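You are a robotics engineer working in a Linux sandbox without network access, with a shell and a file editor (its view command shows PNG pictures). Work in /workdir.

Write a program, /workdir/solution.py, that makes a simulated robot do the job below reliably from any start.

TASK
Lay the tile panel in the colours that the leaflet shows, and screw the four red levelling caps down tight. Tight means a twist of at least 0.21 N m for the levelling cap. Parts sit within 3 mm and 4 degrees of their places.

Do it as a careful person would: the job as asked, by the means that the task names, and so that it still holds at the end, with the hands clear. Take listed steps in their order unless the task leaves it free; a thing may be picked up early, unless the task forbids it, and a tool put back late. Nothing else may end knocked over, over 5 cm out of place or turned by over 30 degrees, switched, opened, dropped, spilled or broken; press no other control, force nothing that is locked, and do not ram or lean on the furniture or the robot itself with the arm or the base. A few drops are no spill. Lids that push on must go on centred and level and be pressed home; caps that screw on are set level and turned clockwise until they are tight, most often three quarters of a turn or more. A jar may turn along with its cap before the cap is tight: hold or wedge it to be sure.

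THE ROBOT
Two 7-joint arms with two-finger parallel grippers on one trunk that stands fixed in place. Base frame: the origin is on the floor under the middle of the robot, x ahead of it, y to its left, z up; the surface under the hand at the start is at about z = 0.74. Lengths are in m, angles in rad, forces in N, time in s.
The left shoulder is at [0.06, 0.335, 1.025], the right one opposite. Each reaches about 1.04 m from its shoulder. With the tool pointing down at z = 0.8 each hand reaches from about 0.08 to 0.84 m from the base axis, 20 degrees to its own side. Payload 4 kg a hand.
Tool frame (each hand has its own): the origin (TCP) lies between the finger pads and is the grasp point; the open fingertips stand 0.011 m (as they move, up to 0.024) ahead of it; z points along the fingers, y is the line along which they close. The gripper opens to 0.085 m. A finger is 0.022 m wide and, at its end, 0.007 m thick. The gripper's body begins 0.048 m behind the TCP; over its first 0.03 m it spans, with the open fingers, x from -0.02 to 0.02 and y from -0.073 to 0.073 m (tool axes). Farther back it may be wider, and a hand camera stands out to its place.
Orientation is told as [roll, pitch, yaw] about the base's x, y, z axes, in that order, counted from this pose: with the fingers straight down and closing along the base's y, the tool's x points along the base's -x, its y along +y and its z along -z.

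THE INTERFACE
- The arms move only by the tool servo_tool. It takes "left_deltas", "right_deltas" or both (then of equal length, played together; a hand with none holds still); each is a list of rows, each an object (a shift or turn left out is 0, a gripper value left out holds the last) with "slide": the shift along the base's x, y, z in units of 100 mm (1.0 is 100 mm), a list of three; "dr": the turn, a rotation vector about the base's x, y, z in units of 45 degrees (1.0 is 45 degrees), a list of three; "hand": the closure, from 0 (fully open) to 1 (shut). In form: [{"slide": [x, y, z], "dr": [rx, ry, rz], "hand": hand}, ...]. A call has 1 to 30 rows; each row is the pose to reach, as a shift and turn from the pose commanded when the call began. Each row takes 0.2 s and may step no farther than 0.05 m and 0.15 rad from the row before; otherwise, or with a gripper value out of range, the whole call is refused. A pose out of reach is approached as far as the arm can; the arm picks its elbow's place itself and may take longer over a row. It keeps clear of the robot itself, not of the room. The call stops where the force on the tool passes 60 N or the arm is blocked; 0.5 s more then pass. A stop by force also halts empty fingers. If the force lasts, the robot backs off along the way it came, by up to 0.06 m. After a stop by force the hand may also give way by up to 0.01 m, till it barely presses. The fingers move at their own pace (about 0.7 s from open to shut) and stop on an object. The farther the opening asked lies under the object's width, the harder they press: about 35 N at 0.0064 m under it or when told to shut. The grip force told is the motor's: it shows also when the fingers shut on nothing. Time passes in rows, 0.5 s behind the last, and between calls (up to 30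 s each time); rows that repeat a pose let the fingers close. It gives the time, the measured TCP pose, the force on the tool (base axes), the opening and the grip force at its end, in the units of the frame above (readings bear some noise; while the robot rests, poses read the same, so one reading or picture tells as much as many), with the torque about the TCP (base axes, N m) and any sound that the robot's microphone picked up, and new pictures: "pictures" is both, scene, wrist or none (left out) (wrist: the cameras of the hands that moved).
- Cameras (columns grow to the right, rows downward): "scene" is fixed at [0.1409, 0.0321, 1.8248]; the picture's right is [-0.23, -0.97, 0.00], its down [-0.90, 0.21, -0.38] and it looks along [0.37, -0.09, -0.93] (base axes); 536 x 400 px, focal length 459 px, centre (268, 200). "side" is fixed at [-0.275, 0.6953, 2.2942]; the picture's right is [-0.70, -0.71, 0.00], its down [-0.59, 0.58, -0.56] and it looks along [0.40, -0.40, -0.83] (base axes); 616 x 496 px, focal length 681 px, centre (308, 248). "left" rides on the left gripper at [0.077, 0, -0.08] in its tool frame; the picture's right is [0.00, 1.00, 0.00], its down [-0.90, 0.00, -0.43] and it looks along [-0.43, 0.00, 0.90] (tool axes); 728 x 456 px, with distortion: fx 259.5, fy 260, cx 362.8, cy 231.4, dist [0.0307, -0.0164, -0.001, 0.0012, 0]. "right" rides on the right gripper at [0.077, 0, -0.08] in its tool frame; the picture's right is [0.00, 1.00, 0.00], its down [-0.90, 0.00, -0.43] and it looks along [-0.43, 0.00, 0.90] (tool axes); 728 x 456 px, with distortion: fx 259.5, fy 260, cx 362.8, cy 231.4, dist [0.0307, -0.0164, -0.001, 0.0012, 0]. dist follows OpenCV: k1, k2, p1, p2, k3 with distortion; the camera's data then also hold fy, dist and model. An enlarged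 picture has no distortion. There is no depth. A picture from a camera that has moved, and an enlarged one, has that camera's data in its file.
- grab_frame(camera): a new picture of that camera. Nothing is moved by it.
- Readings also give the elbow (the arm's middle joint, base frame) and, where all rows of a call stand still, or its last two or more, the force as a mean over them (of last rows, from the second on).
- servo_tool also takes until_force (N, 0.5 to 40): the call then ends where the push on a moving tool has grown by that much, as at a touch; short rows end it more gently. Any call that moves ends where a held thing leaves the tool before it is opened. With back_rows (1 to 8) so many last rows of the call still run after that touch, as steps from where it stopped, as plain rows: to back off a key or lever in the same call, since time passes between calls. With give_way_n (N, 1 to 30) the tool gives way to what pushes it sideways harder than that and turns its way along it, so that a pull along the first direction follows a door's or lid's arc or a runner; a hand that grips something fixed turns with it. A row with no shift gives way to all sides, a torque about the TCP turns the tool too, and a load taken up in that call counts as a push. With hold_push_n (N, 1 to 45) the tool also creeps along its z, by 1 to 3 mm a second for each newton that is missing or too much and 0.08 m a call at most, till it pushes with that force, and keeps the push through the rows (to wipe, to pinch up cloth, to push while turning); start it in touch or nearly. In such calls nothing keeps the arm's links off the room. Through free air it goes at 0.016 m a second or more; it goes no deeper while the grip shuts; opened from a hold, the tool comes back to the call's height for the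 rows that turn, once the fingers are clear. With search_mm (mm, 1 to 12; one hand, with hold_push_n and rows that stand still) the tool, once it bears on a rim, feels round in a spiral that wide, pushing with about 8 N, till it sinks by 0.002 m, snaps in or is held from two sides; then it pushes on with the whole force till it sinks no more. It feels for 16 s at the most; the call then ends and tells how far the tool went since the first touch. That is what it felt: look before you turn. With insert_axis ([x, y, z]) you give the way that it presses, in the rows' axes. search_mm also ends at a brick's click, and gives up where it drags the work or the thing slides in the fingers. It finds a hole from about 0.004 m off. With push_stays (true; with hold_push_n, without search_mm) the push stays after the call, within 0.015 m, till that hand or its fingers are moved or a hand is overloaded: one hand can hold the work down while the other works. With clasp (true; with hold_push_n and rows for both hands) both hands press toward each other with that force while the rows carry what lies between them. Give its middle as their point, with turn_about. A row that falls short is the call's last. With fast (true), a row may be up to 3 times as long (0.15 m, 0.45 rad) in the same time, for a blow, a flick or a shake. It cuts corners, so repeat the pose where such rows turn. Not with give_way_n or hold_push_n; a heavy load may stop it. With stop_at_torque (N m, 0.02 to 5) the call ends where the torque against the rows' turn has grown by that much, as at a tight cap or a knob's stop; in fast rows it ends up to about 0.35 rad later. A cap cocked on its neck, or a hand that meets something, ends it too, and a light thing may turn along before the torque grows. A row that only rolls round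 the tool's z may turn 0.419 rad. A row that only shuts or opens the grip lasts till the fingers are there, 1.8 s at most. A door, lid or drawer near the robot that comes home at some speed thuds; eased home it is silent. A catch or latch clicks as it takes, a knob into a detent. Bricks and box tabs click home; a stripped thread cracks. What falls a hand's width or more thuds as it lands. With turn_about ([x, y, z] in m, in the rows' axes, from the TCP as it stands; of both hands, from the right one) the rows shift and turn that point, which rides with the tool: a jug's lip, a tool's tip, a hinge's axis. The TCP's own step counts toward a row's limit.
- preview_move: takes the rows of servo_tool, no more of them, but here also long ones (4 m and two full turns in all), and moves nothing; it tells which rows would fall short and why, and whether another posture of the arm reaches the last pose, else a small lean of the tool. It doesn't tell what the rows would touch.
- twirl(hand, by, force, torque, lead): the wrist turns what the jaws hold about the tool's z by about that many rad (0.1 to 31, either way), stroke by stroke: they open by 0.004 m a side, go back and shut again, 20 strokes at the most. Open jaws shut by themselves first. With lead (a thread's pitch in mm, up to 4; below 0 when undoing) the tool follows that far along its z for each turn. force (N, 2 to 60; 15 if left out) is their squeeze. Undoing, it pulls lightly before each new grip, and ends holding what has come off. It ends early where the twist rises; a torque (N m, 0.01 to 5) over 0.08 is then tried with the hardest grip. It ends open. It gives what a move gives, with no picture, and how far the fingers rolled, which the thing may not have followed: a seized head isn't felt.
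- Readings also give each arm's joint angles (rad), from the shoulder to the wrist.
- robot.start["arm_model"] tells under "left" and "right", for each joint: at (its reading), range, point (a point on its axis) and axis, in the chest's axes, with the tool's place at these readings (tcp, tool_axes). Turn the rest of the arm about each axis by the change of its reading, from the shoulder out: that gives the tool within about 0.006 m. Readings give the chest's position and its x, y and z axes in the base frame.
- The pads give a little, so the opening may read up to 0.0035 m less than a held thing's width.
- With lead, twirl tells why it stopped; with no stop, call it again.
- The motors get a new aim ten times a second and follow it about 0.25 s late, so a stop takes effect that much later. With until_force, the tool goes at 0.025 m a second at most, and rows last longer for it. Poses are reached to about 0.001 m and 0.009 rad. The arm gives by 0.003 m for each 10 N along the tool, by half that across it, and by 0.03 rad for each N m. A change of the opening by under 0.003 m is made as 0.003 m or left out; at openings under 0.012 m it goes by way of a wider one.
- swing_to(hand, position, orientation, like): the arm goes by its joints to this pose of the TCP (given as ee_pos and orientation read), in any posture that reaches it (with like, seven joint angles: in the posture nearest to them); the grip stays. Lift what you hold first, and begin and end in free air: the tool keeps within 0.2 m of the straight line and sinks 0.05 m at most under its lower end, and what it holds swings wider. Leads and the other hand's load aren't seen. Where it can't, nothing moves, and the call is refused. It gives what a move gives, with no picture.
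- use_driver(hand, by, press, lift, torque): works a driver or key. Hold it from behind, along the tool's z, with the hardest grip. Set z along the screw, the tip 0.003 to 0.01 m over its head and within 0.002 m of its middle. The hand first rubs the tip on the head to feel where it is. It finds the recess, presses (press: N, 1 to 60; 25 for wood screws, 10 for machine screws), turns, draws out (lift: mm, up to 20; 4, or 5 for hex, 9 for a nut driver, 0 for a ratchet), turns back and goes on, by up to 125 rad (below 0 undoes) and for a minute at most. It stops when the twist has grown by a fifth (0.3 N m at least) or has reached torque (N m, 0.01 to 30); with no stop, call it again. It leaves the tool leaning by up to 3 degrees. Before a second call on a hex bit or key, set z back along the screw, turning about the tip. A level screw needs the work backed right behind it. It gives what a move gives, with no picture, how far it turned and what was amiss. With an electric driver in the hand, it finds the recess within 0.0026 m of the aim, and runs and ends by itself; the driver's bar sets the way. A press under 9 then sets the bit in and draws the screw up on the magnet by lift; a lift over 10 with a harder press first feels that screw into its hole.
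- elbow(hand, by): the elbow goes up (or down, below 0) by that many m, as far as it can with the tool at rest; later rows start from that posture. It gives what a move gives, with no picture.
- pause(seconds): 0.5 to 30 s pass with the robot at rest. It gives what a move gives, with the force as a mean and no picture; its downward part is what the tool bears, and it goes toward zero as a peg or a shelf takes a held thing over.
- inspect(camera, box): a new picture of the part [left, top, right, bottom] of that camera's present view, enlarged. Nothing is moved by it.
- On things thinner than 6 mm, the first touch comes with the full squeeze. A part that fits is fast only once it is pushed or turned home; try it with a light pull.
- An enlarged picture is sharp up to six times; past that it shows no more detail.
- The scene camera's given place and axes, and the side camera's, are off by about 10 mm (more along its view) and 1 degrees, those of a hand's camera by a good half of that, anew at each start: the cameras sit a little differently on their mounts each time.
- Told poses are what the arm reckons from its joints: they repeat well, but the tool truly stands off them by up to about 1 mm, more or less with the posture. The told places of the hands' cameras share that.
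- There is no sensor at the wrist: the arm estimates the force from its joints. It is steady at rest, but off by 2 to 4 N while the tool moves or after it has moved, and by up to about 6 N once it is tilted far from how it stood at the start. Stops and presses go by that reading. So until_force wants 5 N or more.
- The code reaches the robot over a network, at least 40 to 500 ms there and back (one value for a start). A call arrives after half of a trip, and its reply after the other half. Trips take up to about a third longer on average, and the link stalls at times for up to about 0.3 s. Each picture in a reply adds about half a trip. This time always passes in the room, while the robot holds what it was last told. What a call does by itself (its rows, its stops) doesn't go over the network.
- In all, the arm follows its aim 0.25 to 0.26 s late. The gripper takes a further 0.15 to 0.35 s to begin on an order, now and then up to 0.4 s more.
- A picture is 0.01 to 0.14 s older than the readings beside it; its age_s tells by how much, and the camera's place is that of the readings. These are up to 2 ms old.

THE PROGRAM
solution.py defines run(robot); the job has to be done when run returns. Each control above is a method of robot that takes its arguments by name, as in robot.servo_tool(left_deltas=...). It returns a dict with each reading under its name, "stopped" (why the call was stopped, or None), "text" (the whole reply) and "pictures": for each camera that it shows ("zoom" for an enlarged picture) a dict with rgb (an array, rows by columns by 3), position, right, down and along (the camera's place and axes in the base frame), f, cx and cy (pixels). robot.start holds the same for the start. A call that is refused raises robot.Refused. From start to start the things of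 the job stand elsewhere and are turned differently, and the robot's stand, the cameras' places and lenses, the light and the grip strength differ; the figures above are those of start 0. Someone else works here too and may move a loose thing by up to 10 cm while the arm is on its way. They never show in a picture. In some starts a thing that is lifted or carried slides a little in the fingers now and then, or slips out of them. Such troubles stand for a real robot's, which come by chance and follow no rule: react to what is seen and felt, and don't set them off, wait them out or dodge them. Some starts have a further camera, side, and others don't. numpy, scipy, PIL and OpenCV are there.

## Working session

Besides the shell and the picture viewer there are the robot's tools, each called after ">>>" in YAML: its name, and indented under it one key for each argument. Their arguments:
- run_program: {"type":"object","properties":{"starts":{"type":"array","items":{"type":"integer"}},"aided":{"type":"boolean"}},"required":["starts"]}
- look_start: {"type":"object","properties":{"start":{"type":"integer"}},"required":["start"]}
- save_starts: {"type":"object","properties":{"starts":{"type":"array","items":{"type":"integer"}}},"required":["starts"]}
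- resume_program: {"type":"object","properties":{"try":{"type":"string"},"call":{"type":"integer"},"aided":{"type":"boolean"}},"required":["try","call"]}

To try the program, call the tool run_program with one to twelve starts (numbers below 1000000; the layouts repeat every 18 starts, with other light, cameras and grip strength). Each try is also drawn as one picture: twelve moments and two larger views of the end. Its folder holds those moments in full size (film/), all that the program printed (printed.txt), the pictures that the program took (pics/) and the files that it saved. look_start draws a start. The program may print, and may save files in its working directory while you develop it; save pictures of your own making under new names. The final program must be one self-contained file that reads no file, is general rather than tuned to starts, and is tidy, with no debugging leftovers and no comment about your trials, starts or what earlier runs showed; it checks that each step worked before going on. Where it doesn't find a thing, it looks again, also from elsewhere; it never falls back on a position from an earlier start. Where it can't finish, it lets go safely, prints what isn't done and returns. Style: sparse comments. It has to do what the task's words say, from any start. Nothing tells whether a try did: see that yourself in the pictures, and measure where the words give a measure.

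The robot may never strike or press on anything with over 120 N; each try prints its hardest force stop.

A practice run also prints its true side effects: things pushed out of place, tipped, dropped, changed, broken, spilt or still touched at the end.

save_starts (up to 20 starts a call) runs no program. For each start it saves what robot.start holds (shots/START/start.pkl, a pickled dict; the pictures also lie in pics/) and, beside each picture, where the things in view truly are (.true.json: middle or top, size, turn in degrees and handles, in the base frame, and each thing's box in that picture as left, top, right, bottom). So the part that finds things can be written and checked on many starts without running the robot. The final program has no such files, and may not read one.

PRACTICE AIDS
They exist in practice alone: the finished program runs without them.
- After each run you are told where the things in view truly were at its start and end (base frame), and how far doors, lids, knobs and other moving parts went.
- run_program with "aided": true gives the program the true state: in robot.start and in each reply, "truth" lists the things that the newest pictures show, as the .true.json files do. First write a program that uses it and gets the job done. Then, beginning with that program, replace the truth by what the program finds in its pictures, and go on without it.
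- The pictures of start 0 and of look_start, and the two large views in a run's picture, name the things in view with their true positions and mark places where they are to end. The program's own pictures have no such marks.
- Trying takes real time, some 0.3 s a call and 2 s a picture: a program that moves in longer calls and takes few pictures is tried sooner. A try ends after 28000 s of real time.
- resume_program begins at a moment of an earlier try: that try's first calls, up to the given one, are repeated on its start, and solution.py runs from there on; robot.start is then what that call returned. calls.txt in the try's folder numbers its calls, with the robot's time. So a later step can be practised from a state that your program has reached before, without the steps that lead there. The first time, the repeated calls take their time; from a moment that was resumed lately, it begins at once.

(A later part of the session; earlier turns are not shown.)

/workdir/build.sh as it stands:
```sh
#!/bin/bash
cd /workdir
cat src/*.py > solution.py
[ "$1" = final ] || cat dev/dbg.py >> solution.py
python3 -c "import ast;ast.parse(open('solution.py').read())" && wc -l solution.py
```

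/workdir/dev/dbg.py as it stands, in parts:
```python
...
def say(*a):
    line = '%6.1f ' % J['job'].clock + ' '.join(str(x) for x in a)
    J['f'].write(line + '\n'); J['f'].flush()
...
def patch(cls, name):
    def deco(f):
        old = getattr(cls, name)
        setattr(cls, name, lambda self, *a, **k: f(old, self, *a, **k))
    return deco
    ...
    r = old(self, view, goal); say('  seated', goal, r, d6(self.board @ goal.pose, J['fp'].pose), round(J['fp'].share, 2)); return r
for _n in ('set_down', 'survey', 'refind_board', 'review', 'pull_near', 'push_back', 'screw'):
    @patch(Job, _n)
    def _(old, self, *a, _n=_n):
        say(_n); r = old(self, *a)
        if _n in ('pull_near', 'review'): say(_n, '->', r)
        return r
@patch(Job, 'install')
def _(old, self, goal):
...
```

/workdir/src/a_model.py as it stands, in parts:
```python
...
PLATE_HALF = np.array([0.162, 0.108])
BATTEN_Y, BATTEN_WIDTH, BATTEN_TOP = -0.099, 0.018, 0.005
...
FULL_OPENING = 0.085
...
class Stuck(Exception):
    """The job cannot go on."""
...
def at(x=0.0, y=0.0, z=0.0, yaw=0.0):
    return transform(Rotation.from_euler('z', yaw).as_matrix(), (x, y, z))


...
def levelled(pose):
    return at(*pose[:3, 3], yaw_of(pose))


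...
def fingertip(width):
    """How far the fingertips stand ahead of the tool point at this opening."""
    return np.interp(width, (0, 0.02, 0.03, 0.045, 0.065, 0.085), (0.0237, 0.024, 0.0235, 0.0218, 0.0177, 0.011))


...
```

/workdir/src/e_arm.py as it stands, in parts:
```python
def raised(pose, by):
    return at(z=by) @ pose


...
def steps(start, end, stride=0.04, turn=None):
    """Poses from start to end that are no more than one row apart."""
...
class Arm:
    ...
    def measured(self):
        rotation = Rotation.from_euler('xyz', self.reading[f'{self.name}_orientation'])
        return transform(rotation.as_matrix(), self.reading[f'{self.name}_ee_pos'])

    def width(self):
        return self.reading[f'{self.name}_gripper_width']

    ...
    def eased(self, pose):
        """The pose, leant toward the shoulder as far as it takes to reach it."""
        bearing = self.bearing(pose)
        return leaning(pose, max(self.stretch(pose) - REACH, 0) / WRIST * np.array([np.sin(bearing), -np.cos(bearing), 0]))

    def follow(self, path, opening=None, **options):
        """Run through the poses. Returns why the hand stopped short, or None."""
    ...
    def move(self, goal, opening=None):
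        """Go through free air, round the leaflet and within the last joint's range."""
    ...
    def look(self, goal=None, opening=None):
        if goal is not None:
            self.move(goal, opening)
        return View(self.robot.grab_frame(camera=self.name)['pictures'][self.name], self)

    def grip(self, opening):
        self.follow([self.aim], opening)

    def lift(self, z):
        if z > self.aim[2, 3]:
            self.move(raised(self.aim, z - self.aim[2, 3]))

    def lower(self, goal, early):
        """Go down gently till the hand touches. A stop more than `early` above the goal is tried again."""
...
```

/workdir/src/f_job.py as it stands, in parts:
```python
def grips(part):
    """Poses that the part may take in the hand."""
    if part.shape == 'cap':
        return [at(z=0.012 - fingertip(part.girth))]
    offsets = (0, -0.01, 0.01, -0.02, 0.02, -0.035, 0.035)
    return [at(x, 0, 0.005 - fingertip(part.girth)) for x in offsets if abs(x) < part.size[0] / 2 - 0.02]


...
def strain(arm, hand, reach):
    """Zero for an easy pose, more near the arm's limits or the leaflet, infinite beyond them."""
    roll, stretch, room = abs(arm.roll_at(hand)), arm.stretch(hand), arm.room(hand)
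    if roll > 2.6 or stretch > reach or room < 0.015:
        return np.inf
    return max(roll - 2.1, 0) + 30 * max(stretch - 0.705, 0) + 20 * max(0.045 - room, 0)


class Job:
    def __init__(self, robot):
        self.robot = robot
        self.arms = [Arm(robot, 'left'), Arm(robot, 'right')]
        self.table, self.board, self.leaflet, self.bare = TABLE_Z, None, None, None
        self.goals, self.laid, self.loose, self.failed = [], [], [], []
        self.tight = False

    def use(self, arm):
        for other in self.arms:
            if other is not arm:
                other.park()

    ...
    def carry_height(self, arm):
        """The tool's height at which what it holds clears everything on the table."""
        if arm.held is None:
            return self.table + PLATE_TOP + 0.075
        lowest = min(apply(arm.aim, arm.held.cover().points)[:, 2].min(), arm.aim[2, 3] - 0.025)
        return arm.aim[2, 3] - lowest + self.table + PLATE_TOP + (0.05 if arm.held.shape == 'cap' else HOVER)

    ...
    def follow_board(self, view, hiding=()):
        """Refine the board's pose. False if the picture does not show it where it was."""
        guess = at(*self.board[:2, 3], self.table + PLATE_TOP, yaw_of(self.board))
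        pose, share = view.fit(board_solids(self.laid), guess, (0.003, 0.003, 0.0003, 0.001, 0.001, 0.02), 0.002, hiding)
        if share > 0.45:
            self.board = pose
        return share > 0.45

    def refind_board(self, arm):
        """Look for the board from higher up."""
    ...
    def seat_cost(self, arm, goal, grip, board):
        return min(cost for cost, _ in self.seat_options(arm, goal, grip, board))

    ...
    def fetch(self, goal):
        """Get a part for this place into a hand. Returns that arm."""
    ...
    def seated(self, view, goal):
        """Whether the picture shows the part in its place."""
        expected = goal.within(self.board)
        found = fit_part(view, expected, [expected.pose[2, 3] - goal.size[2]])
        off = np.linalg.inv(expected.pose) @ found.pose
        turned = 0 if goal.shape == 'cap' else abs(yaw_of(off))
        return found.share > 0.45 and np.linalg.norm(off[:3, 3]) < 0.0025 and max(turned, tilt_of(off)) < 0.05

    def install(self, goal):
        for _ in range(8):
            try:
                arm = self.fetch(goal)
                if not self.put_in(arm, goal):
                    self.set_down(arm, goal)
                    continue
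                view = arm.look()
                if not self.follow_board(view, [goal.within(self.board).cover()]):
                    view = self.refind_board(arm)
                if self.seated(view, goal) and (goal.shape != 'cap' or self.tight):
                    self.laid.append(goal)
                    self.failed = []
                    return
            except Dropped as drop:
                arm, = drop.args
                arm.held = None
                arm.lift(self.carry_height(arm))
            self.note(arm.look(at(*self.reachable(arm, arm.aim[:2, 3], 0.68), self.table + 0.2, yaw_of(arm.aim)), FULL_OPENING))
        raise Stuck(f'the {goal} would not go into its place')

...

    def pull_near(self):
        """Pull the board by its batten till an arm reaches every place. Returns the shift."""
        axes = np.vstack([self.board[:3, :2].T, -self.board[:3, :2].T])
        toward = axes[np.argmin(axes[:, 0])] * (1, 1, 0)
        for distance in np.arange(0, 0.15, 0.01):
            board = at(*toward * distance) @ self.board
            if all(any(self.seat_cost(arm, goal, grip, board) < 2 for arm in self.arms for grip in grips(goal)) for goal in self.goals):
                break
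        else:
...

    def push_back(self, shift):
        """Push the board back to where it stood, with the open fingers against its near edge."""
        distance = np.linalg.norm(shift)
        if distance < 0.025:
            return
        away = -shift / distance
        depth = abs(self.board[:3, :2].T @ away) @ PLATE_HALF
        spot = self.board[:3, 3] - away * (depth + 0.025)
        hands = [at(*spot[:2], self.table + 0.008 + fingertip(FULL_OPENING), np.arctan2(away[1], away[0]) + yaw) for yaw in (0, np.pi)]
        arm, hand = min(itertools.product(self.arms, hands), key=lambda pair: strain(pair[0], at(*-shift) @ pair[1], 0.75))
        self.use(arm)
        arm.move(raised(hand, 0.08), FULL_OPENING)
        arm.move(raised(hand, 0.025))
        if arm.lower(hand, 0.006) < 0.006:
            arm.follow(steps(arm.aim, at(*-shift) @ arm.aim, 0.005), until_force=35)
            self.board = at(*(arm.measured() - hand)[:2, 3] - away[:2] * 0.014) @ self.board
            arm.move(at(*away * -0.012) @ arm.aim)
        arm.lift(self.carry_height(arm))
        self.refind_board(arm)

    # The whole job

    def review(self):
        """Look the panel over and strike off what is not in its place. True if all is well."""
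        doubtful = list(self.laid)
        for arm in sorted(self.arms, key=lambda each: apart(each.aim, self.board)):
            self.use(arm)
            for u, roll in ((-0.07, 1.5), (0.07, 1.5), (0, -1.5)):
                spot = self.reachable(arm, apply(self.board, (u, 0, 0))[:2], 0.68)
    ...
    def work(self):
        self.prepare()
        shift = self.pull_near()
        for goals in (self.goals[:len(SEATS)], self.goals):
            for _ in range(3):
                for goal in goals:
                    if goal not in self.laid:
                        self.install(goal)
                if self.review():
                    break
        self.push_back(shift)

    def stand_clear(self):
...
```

```bash
cd /workdir && python3 - <<'E'
s=open('src/f_job.py').read()
a=s.index("    def pull_near(self):");b=s.index("    def push_back(self, shift):")
s=s[:a]+'''    def shortfall(self):
        """The shift along one of the board's axes that brings every empty place within reach."""
        axes = np.vstack([self.board[:3, :2].T, -self.board[:3, :2].T])
        toward = axes[np.argmin(axes[:, 0])] * (1, 1, 0)
        for distance in np.arange(0, 0.16, 0.01):
            board = at(*toward * distance) @ self.board
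            if all(any(self.seat_cost(arm, goal, grip, board) < 2 for arm in self.arms for grip in grips(goal))
                   for goal in self.goals if goal not in self.laid):
                return toward * (distance + 0.015) * (distance > 0)
        raise Stuck('the board is out of reach')

    def pull_near(self):
        """Pull the board by its batten till an arm reaches every empty place."""
        holds = [at(u, BATTEN_Y, fingertip(BATTEN_WIDTH), yaw) for u in (0, -0.066, 0.066, -0.15, 0.15) for yaw in (0, np.pi)]
        opening = BATTEN_WIDTH + 0.01
        for _ in range(6):
            shift = self.shortfall()
            if not shift.any():
                return
            arm, hold = min(itertools.product(self.arms, holds),
                            key=lambda pair: strain(pair[0], self.board @ pair[1], 0.75) + 3 * abs(pair[1][0, 3]))
            self.use(arm)
            if self.follow_board(arm.look(raised(levelled(self.board @ hold), 0.055), opening)):
                hand = arm.eased(levelled(self.board @ hold))
                arm.move(raised(hand, 0.015))
                arm.lower(raised(hand, -0.003), 0.006)
                arm.grip(0)
                if abs(arm.width() - BATTEN_WIDTH) < 0.004:
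                    arm.follow(steps(arm.aim, at(*shift) @ arm.aim, 0.005))
                    self.board = at(*(arm.measured() - hand)[:2, 3]) @ self.board
                    arm.follow(steps(arm.aim, at(*(arm.measured() - arm.aim)[:2, 3]) @ arm.aim))
                arm.grip(opening)
                arm.lift(self.carry_height(arm))
            self.refind_board(arm)
            self.pulled = True
        raise Stuck('the board could not be pulled within reach')

'''+s[b:]
a=s.index("    def push_back(self, shift):");b=s.index("    # The whole job")
s=s[:a]+'''    def push_back(self, home):
        """Push the board back to where it stood, with the open fingers against its edge."""
        for _ in range(3):
            axes = np.vstack([self.board[:3, :2].T, -self.board[:3, :2].T]) * (1, 1, 0)
            away = axes[np.argmax(axes[:, 0])]
            distance = away @ (home - self.board)[:3, 3]
            if distance < 0.015:
                return
            spot = self.board[:3, 3] - away * (abs(self.board[:3, :2].T @ away) @ PLATE_HALF + 0.025)
            height, ahead = self.table + 0.01 + fingertip(FULL_OPENING), at(*away * (distance + 0.018))
            hands = [at(*spot[:2], height, np.arctan2(away[1], away[0]) + yaw) for yaw in (0, np.pi)]
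            arm, hand = min(itertools.product(self.arms, hands), key=lambda pair: strain(pair[0], ahead @ pair[1], 0.75))
            self.use(arm)
            arm.move(raised(hand, 0.09), FULL_OPENING)
            arm.move(raised(hand, 0.025))
            if arm.lower(hand, 0.006) < 0.006:
                arm.follow(steps(arm.aim, ahead @ arm.aim, 0.005), until_force=35)
                self.board = at(*(arm.measured() - hand)[:2, 3] - away[:2] * 0.014) @ self.board
                arm.move(at(*away * -0.02) @ arm.aim)
            arm.lift(self.carry_height(arm))
            self.refind_board(arm)

'''+s[b:]
s=s.replace('''        shift = self.pull_near()
''','''        home = self.board
''').replace("        self.push_back(shift)\n","        if self.pulled:\n            self.push_back(home)\n")
s=s.replace("        self.tight = False\n","        self.tight = self.pulled = False\n")
s=s.replace('''            try:
                arm = self.fetch(goal)''','''            self.pull_near()
            try:
                arm = self.fetch(goal)''')
open('src/f_job.py','w').write(s)
s=open('dev/dbg.py').read()
s=s.replace("'review', 'pull_near', 'push_back'","'review', 'push_back'").replace("if _n in ('pull_near', 'review')","if _n == 'review'")
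s=s.replace("@patch(Job, 'install')","@patch(Job, 'shortfall')\ndef _(old, self):\n    r = old(self)\n    if r.any(): say('shortfall', r.round(3))\n    return r\n@patch(Job, 'install')")
open('dev/dbg.py','w').write(s)
E
cut -c1-170 runs/014_start204/trace.txt | grep -E "held|seated|lower|board|====|sees" | sed -n 20,110p
```

```text
  64.5   board True 0.85 [ 0.6  0.1  0.1  0.2 -0.6  0.5]
  75.4   sees g h 0.583 -0.322 0.764 t6 q0.83; w h 0.605 -0.414 0.763 t8 q0.81; y l 0.524 -0.387 0.761 t0 q0.88; b b 0.652 -0.357 0.761 t0 q0.94; b b 0.698 -0.346 0.761 t
  75.4   sees g h 0.584 -0.325 0.761 t0 q0.91; w h 0.605 -0.417 0.766 t4 q0.86; y l 0.525 -0.388 0.761 t0 q0.94; b b 0.653 -0.357 0.761 t0 q0.80; b b 0.699 -0.346 0.761 t
  75.4   sees g l 0.691 0.334 0.761 t0 q0.94; g l 0.621 0.352 0.761 t0 q0.96; w l 0.776 0.278 0.766 t6 q0.83; w l 0.512 0.314 0.761 t0 q0.87
  75.4   sees g l 0.688 0.336 0.763 t13 q0.83; g l 0.620 0.352 0.761 t0 q0.92; w l 0.511 0.315 0.761 t0 q0.95
  75.4   sees g h 0.582 -0.322 0.763 t2 q0.82; b b 0.651 -0.353 0.761 t0 q0.91
  75.4   sees g l 0.690 0.333 0.761 t0 q0.96; g l 0.621 0.351 0.761 t0 q0.97; w l 0.512 0.313 0.761 t0 q0.95
  92.3   board True 0.82 [-0.4 -0.1 -0.4 -0.4  0.2  2.7]
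  96.6   lower ends -0.1 mm above
 101.4    call servo_tool left stopped in row 12 (left hand): the held thing left the tool; the commanded pose is now the measured one  F [0. 2. 1.] w 0.0000
 103.9 refind_board
 105.6  view 16 refind_board left [0.5993 0.0288 0.9612 y1.513 t0.003] q7 1.03 res [ 0.  -0.1  0.7] call 44
 105.6   spot_board [0.6546 0.0085 0.7618 y-1.555 t0.004] 0.79
 105.6   board True 0.79 [-0.   0.1 -0.4  2.5 -2.5 -0.5]
 105.6 ==== install green long tile [-0.0725 -0.0575] call 44
 110.1   sees g l 0.687 0.335 0.763 t7 q0.82; g l 0.620 0.352 0.761 t0 q0.99
 116.7   lower ends 0.3 mm above
 119.9   held [  0.3   0.  -17.4   0.    2.    0. ] -> [  0.3   0.3 -17.4  -0.    2.   -0.3] 0.86
 122.7   held [  0.3   0.3 -17.4  -0.    2.   -0.3] -> [  0.6   0.3 -17.4  -0.    2.   -0.5] 0.88
 122.7   board True 0.81 [ 0.3  0.2 -0.3 -0.3 -0.   0.8]
 129.5   lower ends 2.3 mm above
 132.9   board True 0.77 [-0.5 -0.2 -0.7 -0.4 -0.1 -1. ]
 132.9   seated green long tile True [ 0.5  0.6 -0.  -0.  -0.   0.6] 0.97
 132.9 ==== install white long tile [ 0.0725 -0.0575] call 59
 135.6   sees w l 0.511 0.314 0.761 t0 q0.97
 142.3   lower ends 0.2 mm above
 144.9   held [ -0.2   0.  -17.    0.    2.    0. ] -> [ -0.1   0.3 -17.    0.    2.    0.4] 0.85
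 148.2   held [ -0.1   0.3 -17.    0.    2.    0.4] -> [  0.1   0.2 -17.    0.    2.1   0.7] 0.94
 148.2   board True 0.76 [-0.1 -0.1  0.5  0.3  0.2  4.4]
 155.5   lower ends 2.4 mm above
 158.1   board True 0.77 [ 0.1  0.2  0.  -0.   0.  -3.3]
 158.1   seated white long tile True [-0.1  0.   0.   0.   0.   6.8] 0.97
 158.1 ==== install white half tile [-0.10875 -0.0075 ] call 74
 165.2   sees g h 0.583 -0.324 0.761 t0 q0.95; w h 0.606 -0.418 0.761 t0 q0.92; y l 0.524 -0.389 0.761 t0 q0.93; b b 0.653 -0.358 0.761 t0 q0.94; r c 0.754 -0.405 0.774 t
 172.0   lower ends -0.0 mm above
 174.5   held [ -0.2   0.  -17.2   0.   -2.    0. ] -> [  0.    0.2 -17.2   0.   -2.   -0.2] 0.96
 186.6   lower ends 2.8 mm above
 196.7   sees w h 0.483 0.001 0.752 t0 q0.97
 203.0   lower ends 0.3 mm above
 205.7   held [  0.4   0.  -17.2   0.   -1.    0. ] -> [  0.    0.2 -17.2  -0.   -1.    0.1] 0.96
 208.0   held [  0.    0.2 -17.2  -0.   -1.    0.1] -> [ -0.1   0.2 -17.2  -0.   -1.    0.2] 0.96
 208.0   board True 0.73 [ 0.1  0.1  0.   0.5 -0.3 -1.2]
 214.8   lower ends 6.8 mm above
 217.5   board True 0.7 [-0.1 -0.2 -0.  -0.1 -0.   0.4]
 217.5   seated white half tile True [0.5 0.1 0.  0.  0.  4.8] 0.97
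 217.5 ==== install yellow long tile [ 0.     -0.0075] call 104
 224.5   sees g h 0.584 -0.326 0.761 t0 q0.89; y l 0.525 -0.389 0.761 t0 q0.93; b b 0.649 -0.359 0.764 t20 q0.83
 231.1   lower ends 0.2 mm above
 233.8   held [-20.2   0.  -17.3   0.   -0.    0. ] -> [-19.6  -0.1 -17.3   0.   -0.1  -0.3] 0.94
 237.3   held [-19.6  -0.1 -17.3   0.   -0.1  -0.3] -> [-19.4   0.  -17.2   0.   -0.1  -0.9] 0.92
 237.3   board True 0.72 [ 0.5  0.1  0.6  0.2 -0.3 -3.9]
 244.3   lower ends 4.9 mm above
 246.9   board True 0.72 [-0.2 -0.1  0.1 -0.  -0.2 -0.9]
 246.9   seated yellow long tile True [ 0.2 -0.1  0.  -0.  -0.   0.8] 0.91
 246.9 ==== install green half tile [ 0.10875 -0.0075 ] call 120
 250.2   sees g h 0.583 -0.325 0.761 t0 q0.86; b b 0.651 -0.356 0.764 t3 q0.86; r c 0.729 -0.227 0.770 t30 q0.64; r c 0.749 -0.311 0.774 t0 q0.82
 257.6   lower ends -0.3 mm above
 260.8   held [  0.5   0.  -16.8   0.   -4.    0. ] -> [  1.   -0.  -16.8   0.   -4.   -0.1] 0.69
 264.4   held [  1.   -0.  -16.8   0.   -4.   -0.1] -> [  1.   -0.  -16.8   0.   -4.   -0.3] 0.89
 264.4   board True 0.77 [-0.1  0.7  0.2  0.   0.   0. ]
 271.4   lower ends 6.4 mm above
 273.9   board True 0.78 [-0.1 -0.1  0.1  0.  -0.3 -0.8]
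 273.9   seated green half tile True [-0.7 -0.1  0.  -0.  -0.   6.3] 0.96
 273.9 ==== install white long tile [-0.0725  0.0425] call 135
 282.7   sees g l 0.690 0.334 0.761 t0 q0.93; w l 0.778 0.280 0.761 t0 q0.96
 291.3   lower ends -0.6 mm above
 294.4   held [ 35.    0.  -16.3   0.    2.    0. ] -> [ 35.    0.2 -16.3   0.    2.   -0.1] 0.86
 297.0   held [ 35.    0.2 -16.3   0.    2.   -0.1] -> [ 35.2   0.2 -16.3   0.    2.   -0.1] 0.89
 297.0   board True 0.72 [ 0.3 -0.8 -1.2 -0.2  0.6  4.6]
 304.7   lower ends 7.8 mm above
 308.0   board True 0.73 [-0.1  0.6  0.1  0.1  0.1  1.4]
 308.0   seated white long tile True [ 0.3 -0.2  0.   0.   0.   0.7] 0.97
 308.0 ==== install green long tile [0.0725 0.0425] call 151
 311.0   sees g l 0.690 0.334 0.761 t0 q0.99
 317.4   lower ends -0.9 mm above
 320.5   held [ -0.    0.  -15.8   0.    3.    0. ] -> [ -0.7   0.3 -15.8   0.    3.    0.2] 0.82
 330.2   lower ends 3.1 mm above
 340.0   sees g l 0.484 0.019 0.752 t0 q0.91
 347.2   lower ends -0.1 mm above
 349.7   held [-20.1   0.  -16.8   0.   -2.    0. ] -> [-19.6  -0.  -16.8   0.   -2.1  -0.5] 0.94
 352.1   held [-19.6  -0.  -16.8   0.   -2.1  -0.5] -> [-19.4   0.  -16.8   0.   -2.1  -0.9] 0.95
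 352.1   board True 0.7 [-0.2  0.3  0.6 -0.1 -0.1 -5.4]
 358.8   lower ends 6.4 mm above
 361.4   board True 0.75 [ 0.2 -0.4 -0.2  0.   0.  -1.7]
 361.4   seated green long tile True [-0.7 -0.2  0.  -0.  -0.  -1.8] 0.91
 361.4 ==== install blue border tile [-0.0725  0.08  ] call 180
 364.3   sees b b 0.653 -0.358 0.761 t0 q0.97; b b 0.698 -0.347 0.761 t0 q0.93; r c 0.754 -0.406 0.774 t0 q0.78; r c 0.759 -0.357 0.774 t0 q0.78; r c 0.748 -0.311 0.774 t
 371.2   lower ends 0.4 mm above
 373.7   held [ -0.2   0.  -19.4   0.   -0.    0. ] -> [ -0.2  -0.1 -19.4   0.   -0.1  -0.2] 0.96
 383.5   lower ends 2.9 mm above
 394.4   sees b b 0.484 -0.000 0.752 t0 q0.99
```

```bash
cd /workdir && python3 - <<'E'
def sub(f,a,b):
    s=open(f).read(); assert s.count(a)==1,(f,a,s.count(a)); open(f,'w').write(s.replace(a,b))
f='src/f_job.py'
sub(f,"def shortfall(self):","def shortfall(self, spare):")
sub(f,"board = at(*toward * distance) @ self.board","board = at(*toward * (distance - spare)) @ self.board")
sub(f,"(distance + 0.015) * (distance > 0)","(distance + 0.01) * (distance > 0)")
sub(f,"def pull_near(self):","def pull_near(self, spare=0.0):")
sub(f,"shift = self.shortfall()","shift = self.shortfall(spare)")
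sub(f,"        home = self.board\n","        home = self.board\n        self.pull_near(spare=0.005)\n")
sub('dev/dbg.py',"def _(old, self):\n    r = old(self)\n    if r.any()","def _(old, self, spare):\n    r = old(self, spare)\n    if r.any()")
E
./build.sh; cat > dev/sm.sh <<'E'
#!/bin/bash
# compact summary of a run's trace: only what is unusual
for d in /workdir/runs/$1*; do echo "## $(basename $d): $(tail -n3 $d/printed.txt | tr '\n' ' ' | cut -c1-200)"
grep -E "DROPPED|seated.*False|picked False|set_down|survey|refind|shortfall|review ->|push_back|board False|out of reach|blocked|force" $d/trace.txt | grep -v "^ *[0-9.]* *view" | cut -c1-${2:-110} | awk '{k=$2; if(k=="set_down"||k=="survey"||k=="refind_board"){printf "%s@%d ",k,$1} else print "\n"$0}' | grep -v '^$'; done
E
chmod +x dev/sm.sh
```

```text
1347 solution.py
```

>>> run_program:
  starts: [222,228,223,231]
  aided: true

```text
start 222: the program ran to its end; ended at 963 s after 449 calls; force stops 0; side effects: none; picture: runs/016_start222/film.png
truly, at the start (base frame, m): tile backer board middle [0.696, 0.007, 0.763], turned -89.0 degrees; green wall tile middle [0.62, 0.352, 0.755], turned -104.0 degrees; white wall tile middle [0.779, 0.28, 0.755], turned -121.0 degrees; white half tile middle [0.607, -0.419, 0.755], turned -76.0 degrees; yellow wall tile middle [0.525, -0.389, 0.755], turned -76.0 degrees; green half tile middle [0.584, -0.326, 0.755], turned -76.0 degrees; white wall tile middle [0.511, 0.315, 0.755], turned 92.0 degrees; green wall tile middle [0.69, 0.335, 0.755], turned -104.0 degrees; blue border tile middle [0.653, -0.358, 0.755], turned -76.0 degrees; blue border tile middle [0.699, -0.347, 0.755], turned -76.0 degrees; levelling cap middle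 [0.73, -0.233, 0.759], turned 167.0 degrees; levelling cap middle [0.748, -0.31, 0.761], turned -76.0 degrees; levelling cap middle [0.759, -0.356, 0.761], turned -76.0 degrees; levelling cap middle [0.755, -0.405, 0.761], turned 14.0 degrees; small tile board middle [0.637, -0.362, 0.744], turned -76.0 degrees; long tile board middle [0.655, 0.343, 0.744], turned -104.0 degrees
truly, at the end (base frame, m): tile backer board middle [0.691, 0.007, 0.763], turned -89.0 degrees; green wall tile middle [0.632, 0.079, 0.767], turned -89.0 degrees; white wall tile middle [0.634, -0.066, 0.767], turned -89.0 degrees; white half tile middle [0.681, 0.116, 0.767], turned -89.0 degrees; yellow wall tile middle [0.683, 0.008, 0.767], turned -89.0 degrees; green half tile middle [0.684, -0.102, 0.767], turned -90.0 degrees; white wall tile middle [0.732, 0.081, 0.767], turned 91.0 degrees; green wall tile middle [0.733, -0.064, 0.767], turned -89.0 degrees; blue border tile middle [0.771, -0.064, 0.767], turned -89.0 degrees; blue border tile middle [0.769, 0.081, 0.767], turned -90.0 degrees; levelling cap middle [0.758, 0.008, 0.785], turned 24.0 degrees; levelling cap middle [0.709, -0.065, 0.785], turned 78.0 degrees; levelling cap middle [0.707, 0.08, 0.785], turned 160.0 degrees; levelling cap middle [0.658, 0.007, 0.785], turned 74.0 degrees; small tile board middle [0.637, -0.362, 0.744], turned -76.0 degrees; long tile board middle [0.655, 0.343, 0.744], turned -104.0 degrees
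The panel is laid and its four caps are tight.
clock 962 real 1352 views 86 drops 1

start 228: the program ran to its end; ended at 982 s after 456 calls; force stops 0; side effects: none; picture: runs/016_start228/film.png
truly, at the start (base frame, m): tile backer board middle [0.712, 0.022, 0.763], turned -88.0 degrees; green wall tile middle [0.599, 0.405, 0.755], turned -80.0 degrees; white wall tile middle [0.77, 0.445, 0.755], turned -114.0 degrees; white half tile middle [0.585, -0.319, 0.755], turned -92.0 degrees; yellow wall tile middle [0.514, -0.269, 0.755], turned -92.0 degrees; green half tile middle [0.588, -0.223, 0.755], turned -92.0 degrees; white wall tile middle [0.528, 0.393, 0.755], turned -80.0 degrees; green wall tile middle [0.67, 0.417, 0.755], turned -80.0 degrees; blue border tile middle [0.646, -0.273, 0.755], turned -92.0 degrees; blue border tile middle [0.693, -0.274, 0.755], turned -92.0 degrees; levelling cap middle [0.755, -0.187, 0.761], turned 81.0 degrees; levelling cap middle [0.75, -0.252, 0.761], turned -92.0 degrees; levelling cap middle [0.748, -0.3, 0.761], turned -92.0 degrees; levelling cap middle [0.747, -0.348, 0.761], turned -92.0 degrees; small tile board middle [0.629, -0.272, 0.744], turned -92.0 degrees
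truly, at the end (base frame, m): tile backer board middle [0.706, 0.024, 0.763], turned -87.0 degrees; green wall tile middle [0.645, 0.093, 0.767], turned -87.0 degrees; white wall tile middle [0.744, 0.098, 0.767], turned -87.0 degrees; white half tile middle [0.692, 0.132, 0.767], turned 93.0 degrees; yellow wall tile middle [0.698, 0.023, 0.767], turned -87.0 degrees; green half tile middle [0.705, -0.085, 0.767], turned -87.0 degrees; white wall tile middle [0.652, -0.052, 0.767], turned -87.0 degrees; green wall tile middle [0.752, -0.047, 0.767], turned -87.0 degrees; blue border tile middle [0.782, 0.1, 0.767], turned -87.0 degrees; blue border tile middle [0.789, -0.044, 0.767], turned -87.0 degrees; levelling cap middle [0.773, 0.027, 0.785], turned -69.0 degrees; levelling cap middle [0.727, -0.048, 0.785], turned 58.0 degrees; levelling cap middle [0.719, 0.097, 0.785], turned -45.0 degrees; levelling cap middle [0.673, 0.022, 0.785], turned -8.0 degrees; long tile board middle [0.634, 0.411, 0.744], turned -80.0 degrees; small tile board middle [0.629, -0.272, 0.744], turned -92.0 degrees
The panel is laid and its four caps are tight.
clock 982 real 1382 views 84 drops 0

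start 223: the program ran to its end; ended at 1074 s after 517 calls; force stops 0; side effects: none; picture: runs/016_start223/film.png
truly, at the start (base frame, m): tile backer board middle [0.667, 0.084, 0.763], turned -83.0 degrees; green wall tile middle [0.588, 0.462, 0.755], turned -94.0 degrees; white wall tile middle [0.757, 0.394, 0.755], turned 77.0 degrees; white half tile middle [0.594, -0.272, 0.755], turned -89.0 degrees; yellow wall tile middle [0.502, -0.291, 0.755], turned -114.0 degrees; green half tile middle [0.529, -0.163, 0.755], turned 143.0 degrees; white wall tile middle [0.516, 0.467, 0.755], turned -94.0 degrees; green wall tile middle [0.66, 0.457, 0.755], turned -94.0 degrees; blue border tile middle [0.654, -0.223, 0.755], turned -89.0 degrees; blue border tile middle [0.701, -0.223, 0.755], turned -89.0 degrees; levelling cap middle [0.775, -0.13, 0.761], turned -124.0 degrees; levelling cap middle [0.757, -0.198, 0.761], turned -89.0 degrees; levelling cap middle [0.757, -0.246, 0.761], turned -89.0 degrees; levelling cap middle [0.758, -0.294, 0.761], turned -89.0 degrees; small tile board middle [0.637, -0.224, 0.744], turned -89.0 degrees
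truly, at the end (base frame, m): tile backer board middle [0.663, 0.085, 0.763], turned -83.0 degrees; green wall tile middle [0.713, 0.018, 0.767], turned -83.0 degrees; white wall tile middle [0.696, 0.162, 0.767], turned 97.0 degrees; white half tile middle [0.642, 0.192, 0.767], turned -82.0 degrees; yellow wall tile middle [0.654, 0.084, 0.767], turned -83.0 degrees; green half tile middle [0.668, -0.024, 0.767], turned 97.0 degrees; white wall tile middle [0.614, 0.006, 0.767], turned -84.0 degrees; green wall tile middle [0.597, 0.15, 0.767], turned -83.0 degrees; blue border tile middle [0.733, 0.166, 0.767], turned -83.0 degrees; blue border tile middle [0.75, 0.022, 0.767], turned -83.0 degrees; levelling cap middle [0.729, 0.093, 0.785], turned 18.0 degrees; levelling cap middle [0.688, 0.015, 0.785], turned 87.0 degrees; levelling cap middle [0.671, 0.159, 0.785], turned 147.0 degrees; levelling cap middle [0.63, 0.081, 0.785], turned 140.0 degrees; long tile board middle [0.624, 0.46, 0.744], turned -94.0 degrees
The panel is laid and its four caps are tight.
clock 1074 real 1444 views 94 drops 3

start 231: the program ran to its end; ended at 1083 s after 453 calls; force stops 0; side effects: none; picture: runs/016_start231/film.png
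truly, at the start (base frame, m): tile backer board middle [0.664, 0.075, 0.763], turned 9.0 degrees; green wall tile middle [0.617, 0.41, 0.755], turned -103.0 degrees; white wall tile middle [0.757, 0.378, 0.755], turned -103.0 degrees; white half tile middle [0.574, -0.358, 0.755], turned -104.0 degrees; yellow wall tile middle [0.528, -0.187, 0.755], turned 76.0 degrees; green half tile middle [0.62, -0.195, 0.755], turned 167.0 degrees; white wall tile middle [0.527, 0.447, 0.755], turned -72.0 degrees; green wall tile middle [0.687, 0.394, 0.755], turned -103.0 degrees; blue border tile middle [0.664, -0.281, 0.755], turned -102.0 degrees; blue border tile middle [0.71, -0.291, 0.755], turned -102.0 degrees; levelling cap middle [0.78, -0.232, 0.761], turned -102.0 degrees; levelling cap middle [0.77, -0.279, 0.761], turned -102.0 degrees; levelling cap middle [0.76, -0.326, 0.761], turned -102.0 degrees; levelling cap middle [0.62, -0.293, 0.761], turned -16.0 degrees; small tile board middle [0.647, -0.278, 0.744], turned -102.0 degrees
truly, at the end (base frame, m): tile backer board middle [0.657, 0.071, 0.763], turned 5.0 degrees; green wall tile middle [0.59, 0.006, 0.767], turned 5.0 degrees; white wall tile middle [0.581, 0.106, 0.767], turned -175.0 degrees; white half tile middle [0.549, 0.053, 0.767], turned 5.0 degrees; yellow wall tile middle [0.657, 0.063, 0.767], turned -175.0 degrees; green half tile middle [0.766, 0.072, 0.767], turned -175.0 degrees; white wall tile middle [0.734, 0.019, 0.767], turned -175.0 degrees; green wall tile middle [0.726, 0.118, 0.767], turned -175.0 degrees; blue border tile middle [0.723, 0.156, 0.767], turned 5.0 degrees; blue border tile middle [0.578, 0.144, 0.767], turned 5.0 degrees; levelling cap middle [0.651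, 0.137, 0.785], turned 83.0 degrees; levelling cap middle [0.728, 0.093, 0.785], turned 88.0 degrees; levelling cap middle [0.583, 0.082, 0.785], turned 89.0 degrees; levelling cap middle [0.66, 0.038, 0.785], turned -154.0 degrees; long tile board middle [0.652, 0.402, 0.744], turned -103.0 degrees; small tile board middle [0.647, -0.278, 0.744], turned -102.0 degrees
The panel is laid and its four caps are tight.
clock 1083 real 1446 views 81 drops 0
```

```bash
cd /workdir && dev/sm.sh 016 130
```

```text
## 016_start222: The panel is laid and its four caps are tight. clock 962 real 1352 views 86 drops 1 
  76.5 shortfall [-0.09  -0.001  0.   ]
refind_board@104 
 145.2 !!!! DROPPED [0.5339 0.1051 0.8275 y1.602 t0.002] w 0.0380
survey@267 set_down@370 
 440.8 review -> True
 933.6 review -> True
 933.6 push_back
refind_board@954 
## 016_start223: The panel is laid and its four caps are tight. clock 1074 real 1444 views 94 drops 3 
  73.7 shortfall [-0.06  -0.007 -0.   ]
refind_board@98 
 122.0 !!!! DROPPED [0.5479 0.1451 0.8042 y1.698 t0.003] w 0.0379
 164.1 !!!! DROPPED [0.5488 0.1563 0.8282 y1.625 t0.008] w 0.0376
 185.7 !!!! DROPPED [0.5656 -0.0021 0.8181 y1.690 t0.003] w 0.0343
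set_down@229 set_down@396 set_down@455 
 498.7 review -> True
set_down@638 set_down@913 
1048.7   seated green half tile False [-0. -0.  0. -0.  0.  0.] 0.0
1048.7   seated blue border tile False [-4.7 -0.   0.   0.   0.   0.1] 0.8
1051.3 review -> True
1051.3 push_back
refind_board@1066 
## 016_start228: The panel is laid and its four caps are tight. clock 982 real 1382 views 84 drops 0 
  72.3 shortfall [-0.1   -0.005 -0.   ]
refind_board@101 
 293.4   seated green long tile False [  3.7  -0.4   3.2  -5.9 -47.3  -3.9] 0.82
set_down@338 
 410.0 review -> True
set_down@536 set_down@809 
 955.5   seated green half tile False [ 0.  0.  0. -0. -0. -0.] 0.0
 955.5   seated blue border tile False [-5.6  0.1 -0.  -0.   0.  -0. ] 0.77
 958.1 review -> True
 958.1 push_back
refind_board@974 
## 016_start231: The panel is laid and its four caps are tight. clock 1083 real 1446 views 81 drops 0 
  80.3 shortfall [-0.059 -0.009 -0.   ]
refind_board@112 
 114.7 shortfall [-0.02  -0.002  0.   ]
refind_board@137 set_down@410 
 461.1 review -> True
set_down@733 set_down@908 
1053.2   seated levelling cap False [  3.8   0.6  -6.3  14.4  47.6 -11.7] 0.76
1056.9 review -> True
1056.9 push_back
refind_board@1073 
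```

View /workdir/runs/016_start231/film.png

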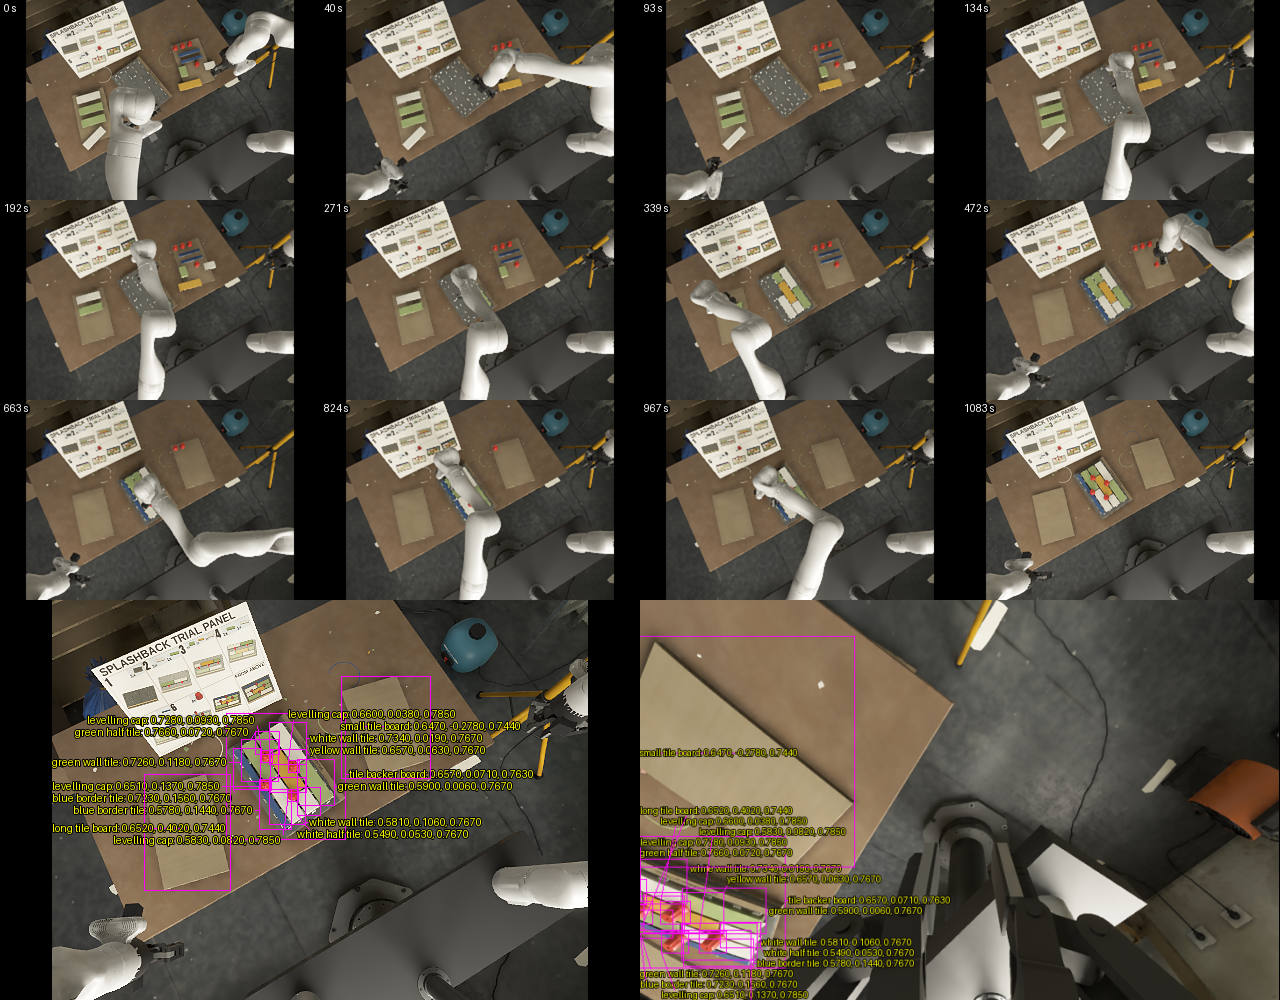

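```bash
cd /workdir && f() { awk -v a=$2 -v b=$3 '$1>=a && $1<=b' runs/$1/trace.txt | cut -c1-165 | sed 's/res \[[^]]*\]//'; echo; }; f 016_start223 105 215; f 016_start228 280 325
```

```text
 111.4   lower ends -0.7 mm above
 114.4  view 18 pick left [0.6605 0.4568 0.8287 y1.501 t0.002] q7 1.74  call 53
 114.4   held [  0.4   0.  -17.3   0.    0.    0. ] -> [  0.1   0.4 -17.3   0.    0.    0. ] 0.83
 114.4   picked True w 0.0449
 117.4  view 19 hover left [0.5474 0.1440 0.8289 y1.690 t0.003] q7 0.98  call 55
 117.4   held [  0.1   0.4 -17.3   0.    0.    0. ] -> [  0.2   0.5 -17.3   0.    0.   -0. ] 0.85
 117.4   board True 0.77 [ 0.3  0.  -0.2 -0.2 -0.2  0.1]
 122.0    call servo_tool left stopped in row 14 (left hand): the held thing left the tool; the commanded pose is now the measured one  F [1. 1. 1.] w 0.0379
 122.0 !!!! DROPPED [0.5479 0.1451 0.8042 y1.698 t0.003] w 0.0379
 124.9  view 20 install left [0.5478 0.1448 0.9404 y1.697 t0.002] q7 1.00  call 60
 124.9   sees g l 0.547 0.145 0.774 t0 q0.97
 128.7  view 21 fetch left [0.5461 0.1450 0.8602 y1.688 t0.002] q7 0.99  call 62
 128.7   sees g l 0.547 0.145 0.774 t0 q0.92
 128.7 pick left green long tile [0.5468 0.1449 0.7735 y1.689 t0.000] grip [ -0.    0.  -16.8] open 0.059 stretch 0.528
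 135.2   lower ends -0.0 mm above
 138.3  view 22 pick left [0.5471 0.1447 0.8282 y1.688 t0.002] q7 0.97  call 68
 138.3   held [ -0.1   0.  -16.9   0.    0.    0. ] -> [  0.1   0.4 -16.9   0.    0.1   0.2] 0.77
 138.3   picked True w 0.0449
 139.6  view 23 hover left [0.5480 0.1447 0.8281 y1.688 t0.002] q7 0.97  call 70
 139.6   held [  0.1   0.4 -16.9   0.    0.1   0.2] -> [  0.1   0.5 -17.    0.    0.1   0.3] 0.8
 139.6   board True 0.76 [-0.  -0.1 -0.  -0.1 -0.2 -0.7]
 146.3   lower ends 2.0 mm above
 149.1  view 24 install left [0.5474 0.1453 0.8369 y1.695 t0.004] q7 0.98  call 75
 149.1   board True 0.76 [-0.2 -0.1  0.2  0.   0.1 -0.7]
 149.1   seated green long tile True [ 0.   0.3 -0.  -0.  -0.   6.1] 0.93
 149.1 ==== install white long tile [ 0.0725 -0.0575] call 75
 152.2  view 25 fetch left [0.5152 0.4678 0.8409 y1.485 t0.004] q7 1.77  call 77
 152.2   sees g l 0.585 0.462 0.763 t7 q0.81; w l 0.516 0.467 0.762 t0 q0.97
 152.2 pick left white long tile [0.5165 0.4669 0.7615 y1.501 t0.000] grip [  0.    0.  -16.8] open 0.059 stretch 0.479
 158.4   lower ends -0.1 mm above
 161.6  view 26 pick left [0.5159 0.4667 0.8284 y1.501 t0.002] q7 1.76  call 83
 161.6   held [  0.1   0.  -16.9   0.   -2.    0. ] -> [ -0.1   0.4 -16.9   0.   -2.    0. ] 0.8
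 161.6   picked True w 0.0449
 164.1    call servo_tool left stopped in row 9 (left hand): the held thing left the tool; the commanded pose is now the measured one  F [ 1.  2. -1.] w 0.0376
 164.1 !!!! DROPPED [0.5488 0.1563 0.8282 y1.625 t0.008] w 0.0376
 166.6  view 27 install left [0.5490 0.1567 0.9409 y1.625 t0.001] q7 1.07  call 87
 166.6   sees w l 0.547 0.240 0.772 t16 q0.64
 170.3  view 28 fetch left [0.5472 0.2401 0.8402 y1.673 t0.003] q7 1.16  call 89
 170.3   sees w l 0.547 0.240 0.776 t19 q0.81
 170.3 pick left white long tile [0.5470 0.2404 0.7765 y1.673 t0.337] grip [ -0.    0.  -16.8] open 0.059 stretch 0.478
 177.2   lower ends 0.1 mm above
 180.4  view 29 pick left [0.5466 0.2457 0.8512 y1.667 t0.338] q7 1.53  call 95
 180.4   held [ -0.    0.  -17.    0.   -0.8   0. ] -> [  2.4   0.3 -17.   -0.   -0.7   0.3] 0.71
 180.4   picked True w 0.0451
 183.0  view 30 hover left [0.5642 -0.0016 0.8285 y1.688 t0.004] q7 0.80  call 97
 183.0   held [  2.4   0.3 -17.   -0.   -0.7   0.3] -> [  2.7   0.2 -17.    0.   -0.7   0.6] 0.71
 183.0   board True 0.66 [ 0.1  0.1 -0.2  0.1  0.2  0.4]
 185.7    call servo_tool left stopped in row 5 (left hand): the held thing left the tool; the commanded pose is now the measured one  F [0. 0. 0.] w 0.0343
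 185.7 !!!! DROPPED [0.5656 -0.0021 0.8181 y1.690 t0.003] w 0.0343
 188.2  view 31 install left [0.5651 -0.0019 0.9410 y1.690 t0.003] q7 0.81  call 102
 188.2   sees w l 0.564 0.001 0.774 t0 q0.97
 191.2  view 32 fetch left [0.5640 0.0008 0.8601 y1.688 t0.000] q7 0.80  call 104
 191.2   sees w l 0.564 0.001 0.774 t0 q0.96
 191.2 pick left white long tile [0.5643 0.0009 0.7735 y1.688 t0.000] grip [ -0.   -0.  -16.8] open 0.059 stretch 0.609
 197.8   lower ends -0.7 mm above
 200.8  view 33 pick left [0.5643 0.0008 0.8289 y1.688 t0.000] q7 0.79  call 110
 200.8   held [ -0.3   0.  -17.3   0.    0.    0. ] -> [ -0.1   0.3 -17.3   0.    0.    0.4] 0.84
 200.8   picked True w 0.0451
 202.1  view 34 hover left [0.5652 0.0017 0.8287 y1.688 t0.000] q7 0.79  call 112
 202.1   held [ -0.1   0.3 -17.3   0.    0.    0.4] -> [ -0.1   0.3 -17.4   0.    0.1   0.8] 0.85
 202.1   board True 0.7 [-0.1  0.2 -0.  -0.   0.  -0.2]
 209.1    call servo_tool left touch  F [ 0. -0.  2.] w 0.0449
 209.1   lower ends 1.9 mm above
 212.0  view 35 install left [0.5650 0.0011 0.8368 y1.688 t0.000] q7 0.79  call 117
 212.0   board True 0.71 [-0.  -0.2 -0.   0.1 -0.3 -1.2]
 212.0   seated white long tile True [ 0.1  0.4  0.  -0.   0.   0.5] 0.96
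 212.0 ==== install white half tile [-0.10875 -0.0075 ] call 117

 280.6  view 42 pick left [0.6639 0.4520 0.8275 y-1.395 t0.004] q7 -1.27  call 145
 280.6   held [ 34.8   0.  -16.7   0.   -2.    0. ] -> [ 34.6  -0.  -16.7   0.   -2.   -0. ] 0.73
 280.6   picked True w 0.0451
 284.3  view 43 hover left [0.6609 -0.0170 0.8275 y-1.518 t0.002] q7 -1.99  call 147
 284.3   held [ 34.6  -0.  -16.7   0.   -2.   -0. ] -> [ 31.3   0.2 -16.8   0.   -2.   -0.3] 0.81
 284.3   board True 0.73 [ 0.3 -0.5 -0.1 -0.1 -0.1 -0.4]
 291.0    call servo_tool left touch  F [-0. -0.  0.] w 0.0451
 291.0   lower ends 6.3 mm above
 293.4  view 44 install left [0.6608 -0.0201 0.8363 y-1.519 t0.000] q7 -2.00  call 152
 293.4   board True 0.71 [ 0.  -0.   0.2 -0.  -0.1  0.2]
 293.4   seated green long tile False [  3.7  -0.4   3.2  -5.9 -47.3  -3.9] 0.82
 295.3  view 45 install left [0.6453 -0.0106 0.9403 y-1.519 t0.002] q7 -2.02  call 154
 295.3   sees r c 0.751 -0.252 0.774 t0 q0.90; r c 0.759 -0.195 0.765 t0 q0.91; g l 0.662 -0.054 0.779 t0 q0.87
 305.2  view 46 fetch right [0.6624 -0.0541 0.8597 y-1.522 t0.002] q7 0.96  call 157
 305.2   sees r c 0.757 -0.197 0.765 t0 q0.84; g l 0.662 -0.055 0.777 t2 q0.85
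 305.2 pick right green long tile [0.6618 -0.0546 0.7765 y-1.526 t0.041] grip [-20.    0.  -16.8] open 0.059 stretch 0.667
 312.5   lower ends -0.1 mm above
 315.4  view 47 pick right [0.6633 -0.0737 0.8335 y-1.527 t0.042] q7 0.95  call 163
 315.4   held [-20.    0.  -18.    0.    0.7   0. ] -> [-19.5   0.  -18.   -0.    0.7  -0.5] 0.85
 315.4   picked True w 0.0448
 316.8  view 48 hover right [0.6647 -0.0714 0.8290 y-1.520 t0.005] q7 0.96  call 165
 316.8   held [-19.5   0.  -18.   -0.    0.7  -0.5] -> [-19.5   0.  -18.   -0.    0.7  -1. ] 0.83
 316.8   board True 0.7 [-0.6  0.2 -0.   0.   0.3 -5.9]
 323.5    call servo_tool right touch  F [0. 0. 1.] w 0.0448
 323.5   lower ends 5.3 mm above
```

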